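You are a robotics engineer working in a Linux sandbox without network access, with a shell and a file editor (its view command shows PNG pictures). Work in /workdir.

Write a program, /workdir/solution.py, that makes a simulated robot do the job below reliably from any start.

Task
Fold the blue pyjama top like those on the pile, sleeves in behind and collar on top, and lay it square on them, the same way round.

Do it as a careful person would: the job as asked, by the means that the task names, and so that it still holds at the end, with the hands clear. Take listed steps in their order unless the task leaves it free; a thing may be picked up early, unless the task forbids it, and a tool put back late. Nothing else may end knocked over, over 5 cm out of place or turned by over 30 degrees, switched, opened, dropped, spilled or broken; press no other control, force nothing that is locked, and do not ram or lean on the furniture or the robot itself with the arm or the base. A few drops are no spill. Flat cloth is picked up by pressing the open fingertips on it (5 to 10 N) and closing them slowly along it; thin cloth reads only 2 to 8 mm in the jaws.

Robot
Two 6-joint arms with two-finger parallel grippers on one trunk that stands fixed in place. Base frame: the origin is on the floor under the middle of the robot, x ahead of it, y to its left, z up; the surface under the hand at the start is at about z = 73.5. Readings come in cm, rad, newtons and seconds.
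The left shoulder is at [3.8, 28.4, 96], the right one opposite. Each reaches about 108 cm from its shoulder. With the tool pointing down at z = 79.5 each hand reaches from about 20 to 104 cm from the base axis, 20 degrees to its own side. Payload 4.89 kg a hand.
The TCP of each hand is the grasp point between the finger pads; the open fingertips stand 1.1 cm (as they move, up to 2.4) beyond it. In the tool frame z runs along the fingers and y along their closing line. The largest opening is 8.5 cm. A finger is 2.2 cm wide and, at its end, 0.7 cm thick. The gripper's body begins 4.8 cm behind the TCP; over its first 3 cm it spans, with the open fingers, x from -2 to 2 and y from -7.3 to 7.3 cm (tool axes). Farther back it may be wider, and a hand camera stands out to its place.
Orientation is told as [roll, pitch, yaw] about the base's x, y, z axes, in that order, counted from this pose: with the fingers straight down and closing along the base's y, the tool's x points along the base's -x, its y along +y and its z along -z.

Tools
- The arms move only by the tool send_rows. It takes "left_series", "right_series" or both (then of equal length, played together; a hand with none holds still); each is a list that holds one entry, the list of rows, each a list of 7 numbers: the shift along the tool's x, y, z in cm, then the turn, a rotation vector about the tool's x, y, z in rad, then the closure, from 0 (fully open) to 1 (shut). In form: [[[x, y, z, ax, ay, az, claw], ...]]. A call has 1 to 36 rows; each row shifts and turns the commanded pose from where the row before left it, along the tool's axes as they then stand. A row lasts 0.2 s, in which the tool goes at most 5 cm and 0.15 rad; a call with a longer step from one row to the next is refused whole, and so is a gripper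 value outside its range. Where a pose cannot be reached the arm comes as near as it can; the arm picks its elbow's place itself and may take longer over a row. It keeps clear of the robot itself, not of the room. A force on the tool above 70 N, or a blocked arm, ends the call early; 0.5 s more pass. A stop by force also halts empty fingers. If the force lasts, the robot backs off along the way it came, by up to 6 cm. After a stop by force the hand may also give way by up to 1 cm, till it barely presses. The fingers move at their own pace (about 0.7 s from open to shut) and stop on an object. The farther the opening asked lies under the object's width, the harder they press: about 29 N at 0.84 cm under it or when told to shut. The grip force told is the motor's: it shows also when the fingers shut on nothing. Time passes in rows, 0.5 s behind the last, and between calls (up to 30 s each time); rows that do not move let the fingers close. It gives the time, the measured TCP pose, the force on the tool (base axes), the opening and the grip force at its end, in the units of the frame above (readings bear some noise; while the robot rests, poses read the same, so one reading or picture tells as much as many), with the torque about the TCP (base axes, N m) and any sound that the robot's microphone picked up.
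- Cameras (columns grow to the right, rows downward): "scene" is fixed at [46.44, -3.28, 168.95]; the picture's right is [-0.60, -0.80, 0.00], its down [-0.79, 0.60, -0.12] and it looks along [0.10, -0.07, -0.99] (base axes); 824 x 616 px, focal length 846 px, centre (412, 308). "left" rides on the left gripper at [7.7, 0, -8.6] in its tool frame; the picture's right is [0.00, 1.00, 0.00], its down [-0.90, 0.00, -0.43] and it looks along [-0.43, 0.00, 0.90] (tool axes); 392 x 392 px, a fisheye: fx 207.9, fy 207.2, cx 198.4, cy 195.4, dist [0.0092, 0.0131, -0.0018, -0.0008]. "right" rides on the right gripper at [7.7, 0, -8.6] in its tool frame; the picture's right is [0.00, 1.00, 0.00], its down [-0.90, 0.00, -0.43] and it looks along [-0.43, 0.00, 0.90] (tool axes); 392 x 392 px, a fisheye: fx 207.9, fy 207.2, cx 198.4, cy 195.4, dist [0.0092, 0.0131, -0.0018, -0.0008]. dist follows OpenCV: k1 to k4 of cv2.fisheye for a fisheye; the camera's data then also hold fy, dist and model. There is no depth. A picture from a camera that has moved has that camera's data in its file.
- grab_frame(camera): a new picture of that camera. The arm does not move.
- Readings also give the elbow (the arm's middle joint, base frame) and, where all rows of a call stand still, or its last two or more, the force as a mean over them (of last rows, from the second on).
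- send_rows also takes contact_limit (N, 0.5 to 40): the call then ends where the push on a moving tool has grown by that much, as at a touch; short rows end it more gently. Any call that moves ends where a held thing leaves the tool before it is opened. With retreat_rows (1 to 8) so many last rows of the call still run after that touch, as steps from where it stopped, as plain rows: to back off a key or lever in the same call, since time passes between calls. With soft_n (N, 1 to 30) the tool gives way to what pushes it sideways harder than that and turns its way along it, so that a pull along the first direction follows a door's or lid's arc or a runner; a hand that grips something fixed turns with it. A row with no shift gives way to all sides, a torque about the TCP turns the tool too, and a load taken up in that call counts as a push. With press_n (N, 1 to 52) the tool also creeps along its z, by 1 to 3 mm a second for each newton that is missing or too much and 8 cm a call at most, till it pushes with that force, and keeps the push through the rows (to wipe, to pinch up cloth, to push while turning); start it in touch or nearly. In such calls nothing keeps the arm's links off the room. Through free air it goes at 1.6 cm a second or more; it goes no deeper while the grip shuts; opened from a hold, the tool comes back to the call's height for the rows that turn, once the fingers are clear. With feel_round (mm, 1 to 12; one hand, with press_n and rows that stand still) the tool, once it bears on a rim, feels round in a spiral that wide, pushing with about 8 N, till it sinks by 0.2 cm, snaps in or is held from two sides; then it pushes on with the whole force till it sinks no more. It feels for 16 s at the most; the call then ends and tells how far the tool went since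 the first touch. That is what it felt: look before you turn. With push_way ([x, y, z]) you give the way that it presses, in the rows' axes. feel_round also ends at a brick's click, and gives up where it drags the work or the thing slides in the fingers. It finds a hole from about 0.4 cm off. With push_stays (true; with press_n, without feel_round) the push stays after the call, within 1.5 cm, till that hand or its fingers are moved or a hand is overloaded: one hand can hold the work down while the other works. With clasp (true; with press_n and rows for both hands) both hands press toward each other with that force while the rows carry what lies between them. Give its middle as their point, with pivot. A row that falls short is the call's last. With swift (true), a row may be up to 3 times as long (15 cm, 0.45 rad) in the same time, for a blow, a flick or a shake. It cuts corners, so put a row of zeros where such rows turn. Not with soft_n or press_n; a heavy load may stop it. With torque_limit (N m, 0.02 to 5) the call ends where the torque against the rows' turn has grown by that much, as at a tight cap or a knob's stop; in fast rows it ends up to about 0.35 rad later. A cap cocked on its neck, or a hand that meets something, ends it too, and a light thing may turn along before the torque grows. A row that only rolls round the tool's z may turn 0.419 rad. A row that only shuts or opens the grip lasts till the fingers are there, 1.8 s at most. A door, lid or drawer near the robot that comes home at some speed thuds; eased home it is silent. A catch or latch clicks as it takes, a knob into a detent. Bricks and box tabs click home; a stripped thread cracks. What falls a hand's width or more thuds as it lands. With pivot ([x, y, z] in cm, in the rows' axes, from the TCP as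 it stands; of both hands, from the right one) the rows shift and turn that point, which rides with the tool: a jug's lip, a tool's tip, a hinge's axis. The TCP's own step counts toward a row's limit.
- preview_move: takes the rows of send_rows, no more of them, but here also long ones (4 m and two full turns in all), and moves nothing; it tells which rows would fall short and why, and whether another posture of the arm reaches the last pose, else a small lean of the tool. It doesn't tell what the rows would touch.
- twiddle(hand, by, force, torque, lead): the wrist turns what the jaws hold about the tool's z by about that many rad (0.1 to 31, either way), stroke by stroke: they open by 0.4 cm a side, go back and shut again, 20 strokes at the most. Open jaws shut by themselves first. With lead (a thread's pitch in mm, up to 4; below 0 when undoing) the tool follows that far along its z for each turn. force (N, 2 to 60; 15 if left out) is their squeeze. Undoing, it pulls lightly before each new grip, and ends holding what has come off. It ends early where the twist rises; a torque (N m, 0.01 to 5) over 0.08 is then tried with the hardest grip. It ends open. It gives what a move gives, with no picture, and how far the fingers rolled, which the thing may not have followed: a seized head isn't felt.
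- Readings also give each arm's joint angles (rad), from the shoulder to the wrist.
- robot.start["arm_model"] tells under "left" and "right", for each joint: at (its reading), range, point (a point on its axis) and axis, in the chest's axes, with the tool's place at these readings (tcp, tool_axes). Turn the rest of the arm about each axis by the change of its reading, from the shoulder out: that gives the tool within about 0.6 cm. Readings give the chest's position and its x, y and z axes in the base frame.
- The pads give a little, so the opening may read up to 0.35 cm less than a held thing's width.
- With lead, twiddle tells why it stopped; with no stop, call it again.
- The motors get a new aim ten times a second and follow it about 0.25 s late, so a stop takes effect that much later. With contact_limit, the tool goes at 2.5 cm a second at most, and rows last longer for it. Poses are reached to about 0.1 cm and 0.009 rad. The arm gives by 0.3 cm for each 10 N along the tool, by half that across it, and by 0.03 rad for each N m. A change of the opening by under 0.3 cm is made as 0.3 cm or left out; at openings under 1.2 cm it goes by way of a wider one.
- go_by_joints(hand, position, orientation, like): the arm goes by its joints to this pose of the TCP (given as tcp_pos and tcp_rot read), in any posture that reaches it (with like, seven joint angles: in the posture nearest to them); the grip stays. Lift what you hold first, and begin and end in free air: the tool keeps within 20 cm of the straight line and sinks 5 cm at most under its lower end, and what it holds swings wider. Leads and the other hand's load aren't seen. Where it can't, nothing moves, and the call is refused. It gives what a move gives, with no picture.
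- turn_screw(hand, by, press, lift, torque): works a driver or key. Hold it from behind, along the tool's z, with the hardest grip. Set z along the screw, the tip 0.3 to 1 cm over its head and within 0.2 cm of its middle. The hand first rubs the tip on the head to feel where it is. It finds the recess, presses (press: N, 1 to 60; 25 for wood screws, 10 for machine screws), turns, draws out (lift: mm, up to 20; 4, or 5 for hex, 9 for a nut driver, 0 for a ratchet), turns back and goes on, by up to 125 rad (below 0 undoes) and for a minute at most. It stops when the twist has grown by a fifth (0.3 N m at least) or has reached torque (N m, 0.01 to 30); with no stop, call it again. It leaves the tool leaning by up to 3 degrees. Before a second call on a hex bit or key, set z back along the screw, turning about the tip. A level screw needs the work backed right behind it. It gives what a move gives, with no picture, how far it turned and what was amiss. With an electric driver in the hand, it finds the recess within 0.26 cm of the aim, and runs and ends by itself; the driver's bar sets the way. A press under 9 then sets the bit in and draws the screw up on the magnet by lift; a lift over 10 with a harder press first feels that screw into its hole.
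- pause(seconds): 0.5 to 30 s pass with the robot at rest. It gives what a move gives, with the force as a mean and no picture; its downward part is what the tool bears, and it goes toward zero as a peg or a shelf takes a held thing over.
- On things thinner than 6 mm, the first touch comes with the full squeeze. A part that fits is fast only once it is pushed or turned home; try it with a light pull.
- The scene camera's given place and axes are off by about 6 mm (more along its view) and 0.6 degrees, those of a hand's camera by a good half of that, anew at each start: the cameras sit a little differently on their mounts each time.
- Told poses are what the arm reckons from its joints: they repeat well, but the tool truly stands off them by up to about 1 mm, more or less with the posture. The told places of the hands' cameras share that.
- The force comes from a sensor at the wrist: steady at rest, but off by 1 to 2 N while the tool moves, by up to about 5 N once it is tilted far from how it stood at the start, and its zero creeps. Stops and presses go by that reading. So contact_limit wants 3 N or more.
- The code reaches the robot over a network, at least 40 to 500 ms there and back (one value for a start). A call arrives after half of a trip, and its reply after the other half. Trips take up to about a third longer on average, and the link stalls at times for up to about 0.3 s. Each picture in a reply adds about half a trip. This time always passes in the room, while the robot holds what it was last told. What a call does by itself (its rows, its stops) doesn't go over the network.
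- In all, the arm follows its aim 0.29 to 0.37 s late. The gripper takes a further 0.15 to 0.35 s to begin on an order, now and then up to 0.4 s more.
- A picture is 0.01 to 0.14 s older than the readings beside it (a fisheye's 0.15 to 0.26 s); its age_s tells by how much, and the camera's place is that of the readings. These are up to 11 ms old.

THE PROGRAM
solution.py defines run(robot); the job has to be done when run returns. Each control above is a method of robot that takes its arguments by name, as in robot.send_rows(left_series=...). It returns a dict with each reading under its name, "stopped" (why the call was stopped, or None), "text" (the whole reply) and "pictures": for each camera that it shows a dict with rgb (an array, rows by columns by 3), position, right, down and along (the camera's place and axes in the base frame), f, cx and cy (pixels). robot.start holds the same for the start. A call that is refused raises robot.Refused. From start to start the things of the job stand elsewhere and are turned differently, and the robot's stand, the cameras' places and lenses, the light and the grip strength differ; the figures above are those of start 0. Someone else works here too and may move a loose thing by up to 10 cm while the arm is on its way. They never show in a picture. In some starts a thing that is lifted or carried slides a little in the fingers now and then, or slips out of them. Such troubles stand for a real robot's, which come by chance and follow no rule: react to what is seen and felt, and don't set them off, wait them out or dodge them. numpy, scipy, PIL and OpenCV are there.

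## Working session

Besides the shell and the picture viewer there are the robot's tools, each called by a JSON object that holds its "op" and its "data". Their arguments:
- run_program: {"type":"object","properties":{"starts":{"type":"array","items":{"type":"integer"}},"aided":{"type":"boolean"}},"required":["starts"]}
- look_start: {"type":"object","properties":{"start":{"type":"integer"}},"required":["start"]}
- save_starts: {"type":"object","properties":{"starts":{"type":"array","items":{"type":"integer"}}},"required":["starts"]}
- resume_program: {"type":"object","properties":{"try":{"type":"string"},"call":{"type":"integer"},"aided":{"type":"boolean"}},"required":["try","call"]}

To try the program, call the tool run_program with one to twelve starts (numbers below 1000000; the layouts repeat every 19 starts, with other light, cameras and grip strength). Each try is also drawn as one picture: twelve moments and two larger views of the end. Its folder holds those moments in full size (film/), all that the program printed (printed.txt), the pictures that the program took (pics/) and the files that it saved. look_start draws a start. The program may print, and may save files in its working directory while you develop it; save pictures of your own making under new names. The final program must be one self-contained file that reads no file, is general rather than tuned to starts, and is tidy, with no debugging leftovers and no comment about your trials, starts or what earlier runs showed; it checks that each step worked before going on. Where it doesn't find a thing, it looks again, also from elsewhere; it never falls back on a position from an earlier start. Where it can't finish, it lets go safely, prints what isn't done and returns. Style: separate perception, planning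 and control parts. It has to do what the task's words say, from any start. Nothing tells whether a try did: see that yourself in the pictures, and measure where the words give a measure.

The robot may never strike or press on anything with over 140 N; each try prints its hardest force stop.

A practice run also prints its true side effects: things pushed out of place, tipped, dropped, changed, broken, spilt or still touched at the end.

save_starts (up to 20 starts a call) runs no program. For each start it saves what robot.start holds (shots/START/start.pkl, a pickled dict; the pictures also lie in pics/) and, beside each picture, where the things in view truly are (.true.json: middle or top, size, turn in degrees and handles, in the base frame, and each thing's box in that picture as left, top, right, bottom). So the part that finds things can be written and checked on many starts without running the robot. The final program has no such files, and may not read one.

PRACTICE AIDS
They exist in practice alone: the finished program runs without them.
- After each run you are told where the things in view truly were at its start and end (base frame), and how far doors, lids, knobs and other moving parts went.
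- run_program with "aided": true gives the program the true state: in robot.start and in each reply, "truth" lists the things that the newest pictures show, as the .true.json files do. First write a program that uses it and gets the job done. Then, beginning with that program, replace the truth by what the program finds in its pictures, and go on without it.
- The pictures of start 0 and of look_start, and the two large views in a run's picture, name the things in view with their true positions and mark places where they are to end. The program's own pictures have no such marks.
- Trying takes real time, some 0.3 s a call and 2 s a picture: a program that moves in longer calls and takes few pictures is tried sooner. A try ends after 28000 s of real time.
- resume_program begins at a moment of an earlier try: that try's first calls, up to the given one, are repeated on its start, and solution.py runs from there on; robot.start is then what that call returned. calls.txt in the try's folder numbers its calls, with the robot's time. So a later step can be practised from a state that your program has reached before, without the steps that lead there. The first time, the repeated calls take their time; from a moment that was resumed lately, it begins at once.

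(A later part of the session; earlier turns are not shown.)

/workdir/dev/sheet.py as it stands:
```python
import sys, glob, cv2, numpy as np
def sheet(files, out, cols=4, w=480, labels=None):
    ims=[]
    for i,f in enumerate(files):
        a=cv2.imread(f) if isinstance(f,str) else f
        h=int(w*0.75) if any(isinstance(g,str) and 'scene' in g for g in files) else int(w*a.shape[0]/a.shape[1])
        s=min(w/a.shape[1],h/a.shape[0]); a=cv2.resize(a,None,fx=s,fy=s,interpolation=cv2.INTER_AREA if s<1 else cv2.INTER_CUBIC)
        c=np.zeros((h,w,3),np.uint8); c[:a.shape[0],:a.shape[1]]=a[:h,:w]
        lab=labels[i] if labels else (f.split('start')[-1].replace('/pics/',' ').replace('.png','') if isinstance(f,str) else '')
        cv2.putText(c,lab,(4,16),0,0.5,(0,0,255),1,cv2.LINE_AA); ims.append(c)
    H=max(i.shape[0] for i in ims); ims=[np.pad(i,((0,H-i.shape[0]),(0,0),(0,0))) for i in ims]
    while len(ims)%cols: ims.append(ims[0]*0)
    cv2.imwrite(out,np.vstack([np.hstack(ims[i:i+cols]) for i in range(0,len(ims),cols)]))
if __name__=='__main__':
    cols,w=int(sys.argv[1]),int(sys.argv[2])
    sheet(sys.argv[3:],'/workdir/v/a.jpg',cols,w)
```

{"op": "run_program", "data": {"starts": [13,2,9,5,3,1,11,16], "aided": true}}

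```text
start 13: the program crashed; ended at 85 s after 28 calls; force stops 0; side effects: pyjama is still touched; picture: runs/009_start13/film.png
truly, at the start (base frame, cm): blue pyjama top middle [51.6, -5.0, 77.0], its own corners (two of the hem, then the upper outer ends) [[53.4, -9.2, 73.8], [52.8, -5.1, 73.6], [57.2, 1.5, 73.6], [42.2, -9.7, 73.6]], the middle of its top edge [48.7, -0.3, 74.2], 20% lying open; cover of the grey paperback book middle [83.0, 47.0, 106.9], turned to -0.0 degrees (shut 0.0, open 180.0); front half of the grey paperback book middle [83.0, 47.0, 106.4], turned to -0.0 degrees (shut 0.0, open 180.0); grey paperback book middle [83.0, 47.0, 105.5], turned -84.0 degrees
truly, at the end (base frame, cm): blue pyjama top middle [49.4, -15.6, 73.9], its own corners (two of the hem, then the upper outer ends) [[26.8, -31.7, 72.8], [27.2, 0.1, 72.3], [57.4, 1.3, 73.6], [56.7, -33.1, 73.6]], the middle of its top edge [69.3, -16.0, 73.7], 92% lying open; folded pyjama top middle [50.3, -65.3, 74.5], turned -96.0 degrees; folded pyjama top middle [50.5, -65.3, 76.6], turned -94.0 degrees
truly, parts that move: cover of the grey paperback book turns from 0 (shut) to 180 (open) degrees: -0 at the start, -0 to -0 on the way, -0 at the end; front half of the grey paperback book turns from 0 (shut) to 180 (open) degrees: -0 at the start, -0 to -0 on the way, -0 at the end
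Traceback (most recent call last):
  File "solution.py", line 701, in run
    E.do(strokes)
    ~~~~^^^^^^^^^
  File "solution.py", line 614, in do
    s.A.pinch(plan)
    ~~~~~~~~~^^^^^^
  File "solution.py", line 540, in pinch
    self.check_hold(plan)
    ~~~~~~~~~~~~~~~^^^^^^
  File "solution.py", line 545, in check_hold
    raise Slipped("the %s hand holds no cloth" % hand)
<run_path>.Slipped: the left hand holds no cloth

start 2: the program ran to its end; ended at 171 s after 55 calls; force stops 0; side effects: none; picture: runs/009_start2/film.png
truly, at the start (base frame, cm): blue pyjama top middle [49.9, -2.9, 77.0], its own corners (two of the hem, then the upper outer ends) [[51.0, -7.4, 73.8], [51.2, -3.2, 73.6], [56.5, 2.6, 73.6], [40.0, -6.2, 73.6]], the middle of its top edge [47.8, 2.2, 74.1], 21% lying open; front half of the grey paperback book middle [83.0, 47.0, 106.4], turned to -0.0 degrees (shut 0.0, open 180.0); cover of the grey paperback book middle [83.0, 47.0, 106.9], turned to -0.0 degrees (shut 0.0, open 180.0); grey paperback book middle [83.0, 47.0, 105.5], turned -84.0 degrees; laundry tub middle [83.7, 14.0, 75.7], turned -86.0 degrees; folded pyjama top middle [49.4, -60.1, 76.6], turned -67.0 degrees; folded pyjama top middle [49.1, -59.9, 74.5], turned -69.0 degrees
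truly, at the end (base frame, cm): blue pyjama top middle [48.1, -59.8, 79.3], its own corners (two of the hem, then the upper outer ends) [[58.2, -49.3, 78.9], [61.4, -57.3, 79.1], [45.6, -67.1, 80.4], [45.9, -56.4, 79.7]], the middle of its top edge [54.8, -55.7, 80.4], 28% lying open; folded pyjama top middle [49.4, -60.1, 76.6], turned -67.0 degrees; folded pyjama top middle [49.1, -59.9, 74.5], turned -69.0 degrees
truly, parts that move: front half of the grey paperback book turns from 0 (shut) to 180 (open) degrees: -0 at the start, -0 to -0 on the way, -0 at the end; cover of the grey paperback book turns from 0 (shut) to 180 (open) degrees: -0 at the start, -0 to -0 on the way, -0 at the end

start 9: the program crashed; ended at 58 s after 19 calls; force stops 0; side effects: pyjama is still touched; picture: runs/009_start9/film.png
truly, at the start (base frame, cm): blue pyjama top middle [48.9, -7.7, 77.0], its own corners (two of the hem, then the upper outer ends) [[50.5, -12.1, 73.8], [50.2, -7.9, 73.6], [54.9, -1.6, 73.6], [39.4, -11.9, 73.6]], the middle of its top edge [46.3, -2.8, 74.2], 20% lying open; folded pyjama top middle [56.1, -63.2, 76.6], turned -108.0 degrees; folded pyjama top middle [55.9, -62.7, 74.5], turned -111.0 degrees; laundry tub middle [78.7, 9.0, 75.7], turned -86.0 degrees; front half of the grey paperback book middle [78.0, 42.0, 106.4], turned to -0.0 degrees (shut 0.0, open 180.0); cover of the grey paperback book middle [78.0, 42.0, 106.9], turned to -0.0 degrees (shut 0.0, open 180.0); grey paperback book middle [78.0, 42.0, 105.5], turned -84.0 degrees
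truly, at the end (base frame, cm): blue pyjama top middle [42.6, -13.8, 73.8], its own corners (two of the hem, then the upper outer ends) [[64.4, -30.4, 73.7], [65.8, 0.6, 74.7], [32.2, 7.5, 74.9], [30.6, -37.2, 74.5]], the middle of its top edge [22.6, -12.7, 73.5], 97% lying open
truly, parts that move: front half of the grey paperback book turns from 0 (shut) to 180 (open) degrees: -0 at the start, -0 to -0 on the way, -0 at the end; cover of the grey paperback book turns from 0 (shut) to 180 (open) degrees: -0 at the start, -0 to -0 on the way, -0 at the end
Traceback (most recent call last):
  File "solution.py", line 677, in run
    E.do(lay(spots, (-fr.up, -fr.up), 2 * V["sh"] + 0.5, 37, np.array([near + 37.5, y0]), X, travel=min(40, near + 37.5 - 24)))
    ~~~~^^^^^^^^^^^^^^^^^^^^^^^^^^^^^^^^^^^^^^^^^^^^^^^^^^^^^^^^^^^^^^^^^^^^^^^^^^^^^^^^^^^^^^^^^^^^^^^^^^^^^^^^^^^^^^^^^^^^^^^
  File "solution.py", line 614, in do
    s.A.pinch(plan)
    ~~~~~~~~~^^^^^^
  File "solution.py", line 540, in pinch
    self.check_hold(plan)
    ~~~~~~~~~~~~~~~^^^^^^
  File "solution.py", line 545, in check_hold
    raise Slipped("the %s hand holds no cloth" % hand)
<run_path>.Slipped: the right hand holds no cloth

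start 5: the program ran to its end; ended at 157 s after 54 calls; force stops 0; side effects: none; picture: runs/009_start5/film.png
truly, at the start (base frame, cm): blue pyjama top middle [54.9, -13.7, 77.0], its own corners (two of the hem, then the upper outer ends) [[53.8, -18.2, 73.8], [55.9, -14.6, 73.6], [63.3, -11.9, 73.6], [44.6, -11.9, 73.6]], the middle of its top edge [55.4, -8.2, 74.2], 21% lying open; folded pyjama top middle [53.1, -62.0, 76.6], turned -87.0 degrees; folded pyjama top middle [53.0, -61.6, 74.5], turned -90.0 degrees; cover of the grey paperback book middle [88.0, 42.0, 106.9], turned to -0.0 degrees (shut 0.0, open 180.0); front half of the grey paperback book middle [88.0, 42.0, 106.4], turned to -0.0 degrees (shut 0.0, open 180.0); grey paperback book middle [88.0, 42.0, 105.5], turned -84.0 degrees
truly, at the end (base frame, cm): blue pyjama top middle [52.3, -57.8, 78.6], its own corners (two of the hem, then the upper outer ends) [[59.7, -52.0, 73.9], [63.0, -66.2, 78.3], [56.0, -69.0, 79.9], [51.3, -50.3, 73.8]], the middle of its top edge [57.1, -47.1, 74.3], 28% lying open; folded pyjama top middle [53.1, -62.0, 76.6], turned -87.0 degrees; folded pyjama top middle [53.0, -61.6, 74.5], turned -90.0 degrees
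truly, parts that move: cover of the grey paperback book turns from 0 (shut) to 180 (open) degrees: -0 at the start, -0 to -0 on the way, -0 at the end; front half of the grey paperback book turns from 0 (shut) to 180 (open) degrees: -0 at the start, -0 to -0 on the way, -0 at the end

start 3: the program crashed; ended at 68 s after 25 calls; force stops 0; side effects: none; picture: runs/009_start3/film.png
truly, at the start (base frame, cm): blue pyjama top middle [51.9, -14.5, 77.0], its own corners (two of the hem, then the upper outer ends) [[54.2, -18.5, 73.8], [53.2, -14.4, 73.6], [56.6, -7.4, 73.6], [43.3, -20.4, 73.6]], the middle of its top edge [48.4, -10.2, 74.1], 21% lying open; folded pyjama top middle [50.8, -61.0, 76.6], turned -88.0 degrees; folded pyjama top middle [50.7, -60.6, 74.5], turned -91.0 degrees
truly, at the end (base frame, cm): blue pyjama top middle [51.3, -19.4, 74.0], its own corners (two of the hem, then the upper outer ends) [[28.5, -34.5, 74.4], [29.3, -3.0, 73.7], [58.8, -4.5, 73.6], [59.6, -38.5, 73.7]], the middle of its top edge [71.0, -19.8, 73.7], 91% lying open; laundry tub middle [83.7, 3.8, 75.7], turned -85.0 degrees; folded pyjama top middle [50.8, -61.0, 76.6], turned -88.0 degrees; folded pyjama top middle [50.7, -60.6, 74.5], turned -91.0 degrees
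truly, parts that move: cover of the grey paperback book turns from 0 (shut) to 180 (open) degrees: -0 at the start, -0 to -0 on the way, -0 at the end; front half of the grey paperback book turns from 0 (shut) to 180 (open) degrees: -0 at the start, -0 to -0 on the way, -0 at the end
Traceback (most recent call last):
  File "solution.py", line 680, in run
    sh = E.look(c, tag)
  File "solution.py", line 596, in look
    s.A.travel(dict(right=pose((c[0] + 3, c[1]), TABLE_Z + h, gap=JAW), left=s.A.parked("left")), settle=2)
    ~~~~~~~~~~^^^^^^^^^^^^^^^^^^^^^^^^^^^^^^^^^^^^^^^^^^^^^^^^^^^^^^^^^^^^^^^^^^^^^^^^^^^^^^^^^^^^^^^^^^^^^
  File "solution.py", line 521, in travel
    raise Trouble("an arm did not get to its place")
<run_path>.Trouble: an arm did not get to its place

start 1: the program crashed; ended at 75 s after 24 calls; force stops 0; side effects: none; picture: runs/009_start1/film.png
truly, at the start (base frame, cm): blue pyjama top middle [52.8, -21.9, 77.0], its own corners (two of the hem, then the upper outer ends) [[54.0, -26.3, 73.8], [54.1, -22.2, 73.6], [59.3, -16.3, 73.6], [42.9, -25.3, 73.6]], the middle of its top edge [50.6, -16.8, 74.2], 21% lying open; folded pyjama top middle [45.9, -68.9, 76.6], turned -99.0 degrees; folded pyjama top middle [45.7, -69.1, 74.5], turned -101.0 degrees; laundry tub middle [83.7, 4.0, 75.7], turned -86.0 degrees; cover of the grey paperback book middle [83.0, 37.0, 106.9], turned to -0.0 degrees (shut 0.0, open 180.0); front half of the grey paperback book middle [83.0, 37.0, 106.4], turned to -0.0 degrees (shut 0.0, open 180.0); grey paperback book middle [83.0, 37.0, 105.5], turned -84.0 degrees
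truly, at the end (base frame, cm): blue pyjama top middle [51.4, -19.5, 74.0], its own corners (two of the hem, then the upper outer ends) [[29.0, -34.6, 74.6], [29.5, -4.4, 73.7], [59.8, -2.1, 73.6], [57.0, -35.7, 73.6]], the middle of its top edge [69.7, -20.5, 73.7], 90% lying open; laundry tub middle [85.3, 4.4, 75.7], turned -84.0 degrees
truly, parts that move: cover of the grey paperback book turns from 0 (shut) to 180 (open) degrees: -0 at the start, -0 to -0 on the way, -0 at the end; front half of the grey paperback book turns from 0 (shut) to 180 (open) degrees: -0 at the start, -0 to -0 on the way, -0 at the end
Traceback (most recent call last):
  File "solution.py", line 680, in run
    sh = E.look(c, tag)
  File "solution.py", line 596, in look
    s.A.travel(dict(right=pose((c[0] + 3, c[1]), TABLE_Z + h, gap=JAW), left=s.A.parked("left")), settle=2)
    ~~~~~~~~~~^^^^^^^^^^^^^^^^^^^^^^^^^^^^^^^^^^^^^^^^^^^^^^^^^^^^^^^^^^^^^^^^^^^^^^^^^^^^^^^^^^^^^^^^^^^^^
  File "solution.py", line 521, in travel
    raise Trouble("an arm did not get to its place")
<run_path>.Trouble: an arm did not get to its place

start 11: the program crashed; ended at 127 s after 41 calls; force stops 0; side effects: pyjama is still touched; picture: runs/009_start11/film.png
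truly, at the start (base frame, cm): blue pyjama top middle [53.5, -12.6, 77.0], its own corners (two of the hem, then the upper outer ends) [[55.3, -16.9, 73.8], [54.8, -12.7, 73.6], [59.3, -6.2, 73.6], [44.1, -17.2, 73.6]], the middle of its top edge [50.8, -7.8, 74.1], 21% lying open; folded pyjama top middle [63.2, -69.3, 76.6], turned -89.0 degrees; folded pyjama top middle [63.1, -68.9, 74.5], turned -91.0 degrees; laundry tub middle [88.7, 9.0, 75.7], turned -86.0 degrees
truly, at the end (base frame, cm): blue pyjama top middle [54.8, -15.8, 74.2], its own corners (two of the hem, then the upper outer ends) [[32.6, -20.6, 74.8], [33.3, -9.0, 74.2], [62.6, -13.9, 74.4], [62.0, -17.0, 75.3]], the middle of its top edge [74.9, -16.5, 73.7], 60% lying open
truly, parts that move: cover of the grey paperback book turns from 0 (shut) to 180 (open) degrees: -0 at the start, -0 to -0 on the way, -0 at the end; front half of the grey paperback book turns from 0 (shut) to 180 (open) degrees: -0 at the start, -0 to -0 on the way, -0 at the end
Traceback (most recent call last):
  File "solution.py", line 716, in run
    E.do(strokes)
    ~~~~^^^^^^^^^
  File "solution.py", line 614, in do
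    s.A.pinch(plan)
    ~~~~~~~~~^^^^^^
  File "solution.py", line 540, in pinch
    self.check_hold(plan)
    ~~~~~~~~~~~~~~~^^^^^^
  File "solution.py", line 545, in check_hold
    raise Slipped("the %s hand holds no cloth" % hand)
<run_path>.Slipped: the right hand holds no cloth

start 16: the program crashed; ended at 109 s after 41 calls; force stops 0; side effects: pyjama is still touched; picture: runs/009_start16/film.png
truly, at the start (base frame, cm): blue pyjama top middle [54.1, -12.5, 77.0], its own corners (two of the hem, then the upper outer ends) [[53.1, -17.0, 73.8], [55.1, -13.3, 73.6], [62.4, -10.5, 73.6], [43.8, -10.9, 73.6]], the middle of its top edge [54.5, -6.9, 74.1], 21% lying open; folded pyjama top middle [53.2, -64.1, 76.6], turned -104.0 degrees; folded pyjama top middle [53.0, -63.9, 74.5], turned -106.0 degrees; laundry tub middle [83.7, 4.0, 75.7], turned -86.0 degrees; grey paperback book middle [83.0, 37.0, 105.5], turned -84.0 degrees; front half of the grey paperback book middle [83.0, 37.0, 106.4], turned to -0.0 degrees (shut 0.0, open 180.0); cover of the grey paperback book middle [83.0, 37.0, 106.9], turned to -0.0 degrees (shut 0.0, open 180.0)
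truly, at the end (base frame, cm): blue pyjama top middle [49.2, -19.3, 74.3], its own corners (two of the hem, then the upper outer ends) [[27.5, -26.7, 74.7], [29.5, -15.5, 74.6], [57.8, -14.5, 74.0], [56.8, -27.4, 77.6]], the middle of its top edge [67.4, -20.3, 74.6], 59% lying open; laundry tub middle [84.6, 4.2, 75.7], turned -85.0 degrees; folded pyjama top middle [53.0, -63.9, 74.5], turned -106.0 degrees; folded pyjama top middle [53.2, -64.1, 76.6], turned -104.0 degrees
truly, parts that move: front half of the grey paperback book turns from 0 (shut) to 180 (open) degrees: -0 at the start, -0 to -0 on the way, -0 at the end; cover of the grey paperback book turns from 0 (shut) to 180 (open) degrees: -0 at the start, -0 to -0 on the way, -0 at the end
Traceback (most recent call last):
  File "solution.py", line 716, in run
    E.do(strokes)
    ~~~~^^^^^^^^^
  File "solution.py", line 614, in do
    s.A.pinch(plan)
    ~~~~~~~~~^^^^^^
  File "solution.py", line 540, in pinch
    self.check_hold(plan)
    ~~~~~~~~~~~~~~~^^^^^^
  File "solution.py", line 545, in check_hold
    raise Slipped("the %s hand holds no cloth" % hand)
<run_path>.Slipped: the left hand holds no cloth
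```

```bash
cd /workdir; ls runs/009_start2; python3 dev/sheet.py 4 480 runs/009_start2/o_{1,2,3,4,5,6,7}.png; for s in 13 2 9 5 3 1 11 16; do echo == $s; grep "SHORT\|STRETCH\|BODY\|STRIP" runs/009_start$s/log.txt | cut -c1-400; done
```

```text
calls.txt
cam_1.pkl
cam_2.pkl
cam_3.pkl
cam_4.pkl
cam_5.pkl
cam_6.pkl
cam_7.pkl
film
film.png
log.txt
o_1.png
o_2.png
o_3.png
o_4.png
o_5.png
o_6.png
o_7.png
pics
printed.txt
solution.py
== 13
STRETCH 6.5 3.1501275225513985
  mv t=48.3 w=446 n=1  | l [69.06 -2.01 77.7  -1.56  0.46 -0.01] g2.29 F[-16.7, -0.2, 9.5] | r [ 69.49 -28.23  76.61  -1.57   0.5   -0.  ] g2.64 F[-0.5, -0.5, 0.1] SHORT []
  mv t=49.9 w=458 n=4  | l [71.69 -1.75 84.33 -1.57  0.5  -0.  ] g2.64 F[0.0, -1.9, -1.4] | r [ 71.49 -28.24  85.49  -1.57   0.5   -0.  ] g2.64 F[-1.1, -0.4, 0.2] SHORT []
BODY [ 70.   -14.87] [-1. -0.] 31.800465221596667 [[ 39.2 -12.5]
BODY [ 27.78 -15.25] [ 1.   -0.01] 32.20623238519855 42.0638526276872
== 2
STRETCH 5.2 2.500057171257379
  mv t=55.6 w=514 n=1  | l [69.14 -2.07 77.67 -1.55  0.45 -0.01] g2.15 F[-18.2, 0.4, 12.7] | r [ 69.56 -28.33  76.63  -1.57   0.5   -0.  ] g2.57 F[-0.3, 1.0, -0.4] SHORT []
  mv t=57.4 w=524 n=4  | l [71.84 -1.66 84.14 -1.57  0.5   0.  ] g2.61 F[-1.4, -0.7, 1.5] | r [ 71.57 -28.26  85.42  -1.57   0.5   -0.  ] g2.57 F[-0.4, 1.1, -0.7] SHORT []
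BODY [ 69.98 -14.84] [-1.    0.01] 31.30425298187744 [[ 37.5 -12.5]
BODY [ 27.76 -15.15] [ 1.   -0.02] 29.82501385425803 42.96549877833215
STRIP [ 27.61 -15.75] [ 1.   -0.05] 19.416104588526945 42.818291494026006
== 9
STRETCH 3.9000000000000004 2.6499856144051503
  mv t=45.2 w=418 n=1  | l [64.39 -1.91 77.84 -1.56  0.44 -0.01] g2.43 F[-3.5, -1.3, 10.3] | r [ 64.62 -28.33  76.6   -1.57   0.5   -0.  ] g2.62 F[1.3, 0.4, 1.2] SHORT []
  mv t=46.7 w=427 n=4  | l [66.78 -1.69 84.05 -1.57  0.5  -0.  ] g2.55 F[0.7, -0.6, -0.5] | r [ 66.58 -28.31  85.44  -1.57   0.5   -0.  ] g2.62 F[0.7, 1.4, 0.2] SHORT []
BODY [ 65.03 -15.12] [-1.    0.06] 31.06313674342099 [[ 37.5 -14. ]
== 5
STRETCH 5.2 3.3512412590737397
BODY [ 74.   -14.51] [-1. -0.] 31.401362483420755 [[ 36.6 -12.5]
BODY [ 32.55 -13.99] [ 1.   -0.04] 31.654346914575733 42.88812427755228
STRIP [ 32.33 -14.74] [ 1.   -0.02] 18.61970146441875 42.78310101845702
== 3
STRETCH 6.5 3.2008094150744215
BODY [ 69.8  -20.03] [-1.    0.01] 31.006431240516733 [[ 38.5 -12.5]
  mv t=68.3 w=532 n=17  | l [69.45 -7.14 88.9   1.56  0.49  0.  ] g2.56 F[2.2, 0.6, 0.2] | r [ 69.55 -32.89  90.43   1.56   0.5   -0.  ] g2.64 F[1.3, -1.5, -0.7] SHORT ['left hand out of reach, approached as far as the arm can: row 2 (row 2: joint 3 at its end (1 is at the shoulder); short by 1.3 cm and 0.0 rad)']
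== 1
STRETCH 5.2 2.3031020241331546
BODY [ 69.35 -19.76] [-1.    0.02] 31.21832925576607 [[ 36.1 -12.5]
  mv t=74.8 w=594 n=17  | l [69.44 -7.07 88.83  1.59  0.5   0.  ] g2.59 F[1.1, -0.6, 0.5] | r [ 69.57 -32.88  90.54   1.58   0.5    0.  ] g2.59 F[-0.4, -0.8, -0.8] SHORT ['left hand out of reach, approached as far as the arm can: row 2 (row 2: joint 3 at its end (1 is at the shoulder); short by 1.8 cm and 0.0 rad)']
== 11
STRETCH 6.5 3.2002477820768647
BODY [ 73.86 -14.7 ] [-1.   -0.02] 31.113141178457344 [[ 38.8 -12.5]
BODY [ 32.41 -15.22] [ 1. -0.] 32.001364636819204 42.804729496096
STRIP [ 32.27 -14.93] [ 1.   -0.02] 20.62195049515804 43.070819526478445
== 16
STRETCH 6.5 2.999682511069239
BODY [ 69.56 -19.8 ] [-1.    0.03] 30.851024314064418 [[ 38.  -10. ]
BODY [ 28.56 -20.23] [1.   0.01] 29.411881171346334 40.29974589817687
STRIP [ 28.06 -21.11] [1.  0.1] 20.974258053038184 41.36520302950849
```

View /workdir/v/a.jpg

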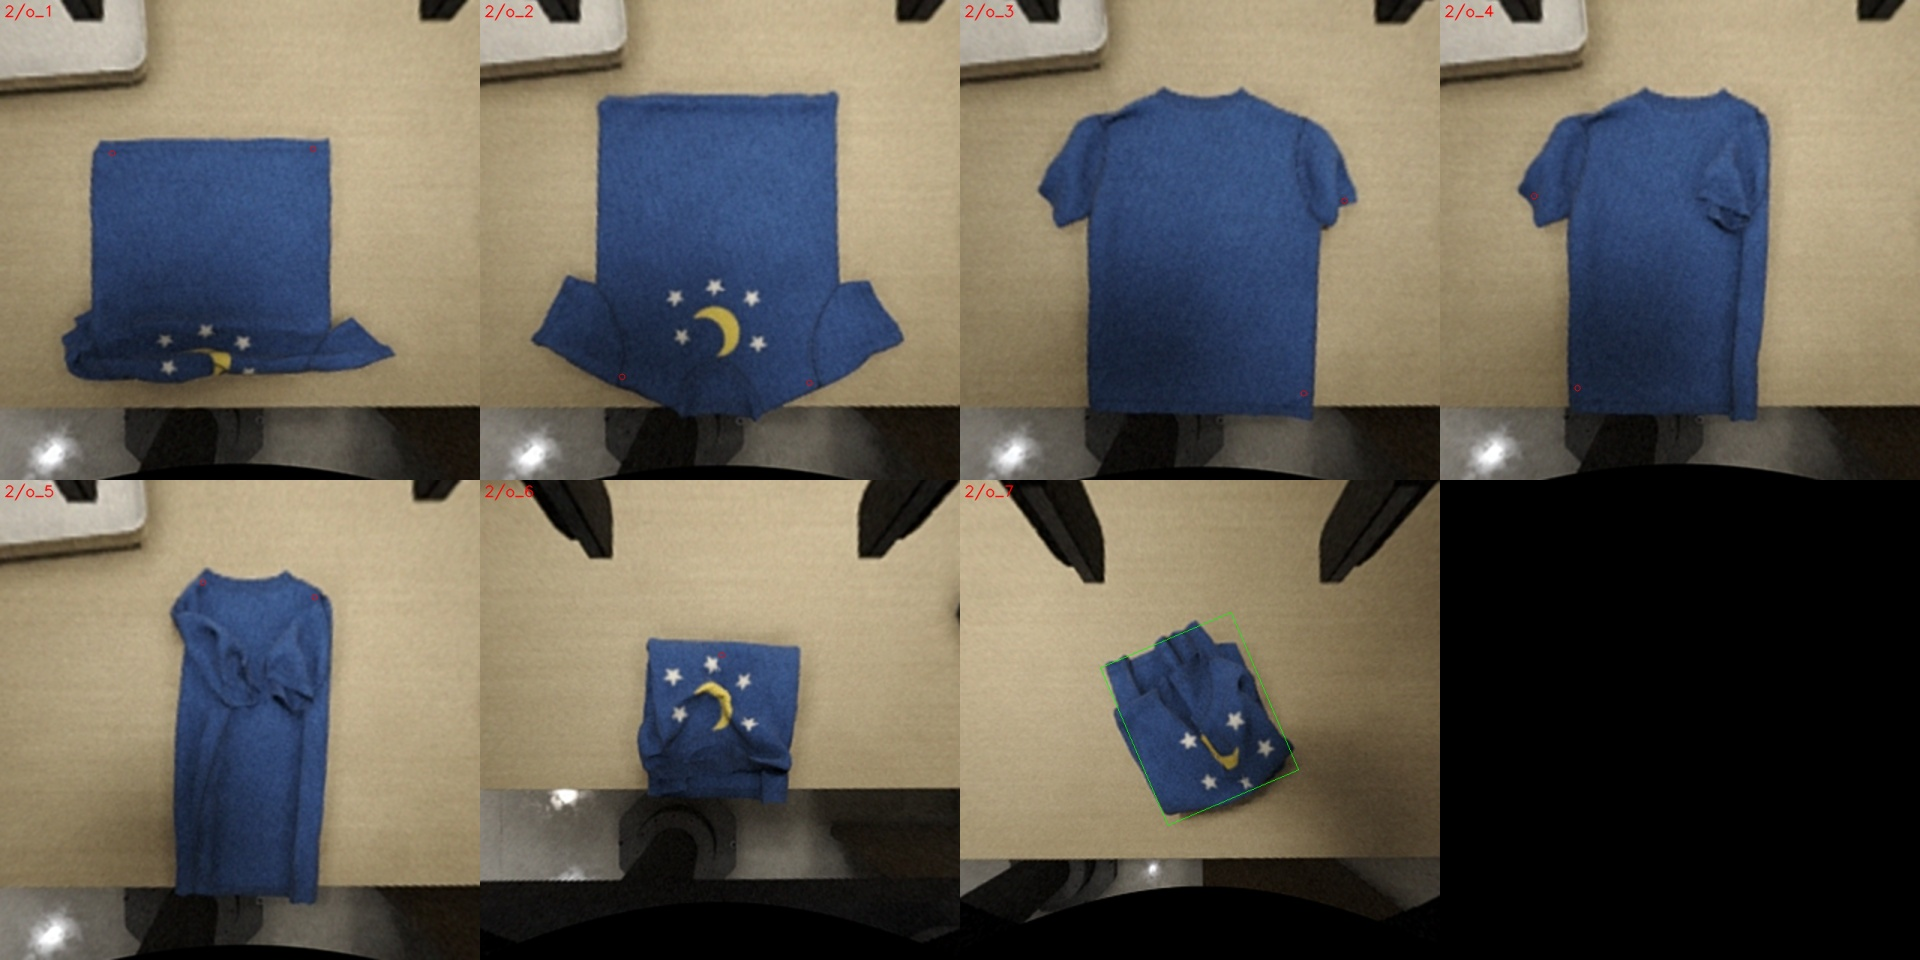

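```bash
cd /workdir; python3 dev/sheet.py 5 390 runs/009_start5/o_{1,2,3,4,5,6,7}.png runs/009_start11/o_{1,2,3,4,5}.png runs/009_start16/o_{1,2,3,4,5}.png runs/009_start13/o_{1,2,3}.png; cp v/a.jpg v/b.jpg; python3 dev/sheet.py 3 480 runs/009_start9/o_{1,2}.png runs/009_start3/o_{1,2}.png runs/009_start1/o_{1,2}.png
```

```text
(no output)
```

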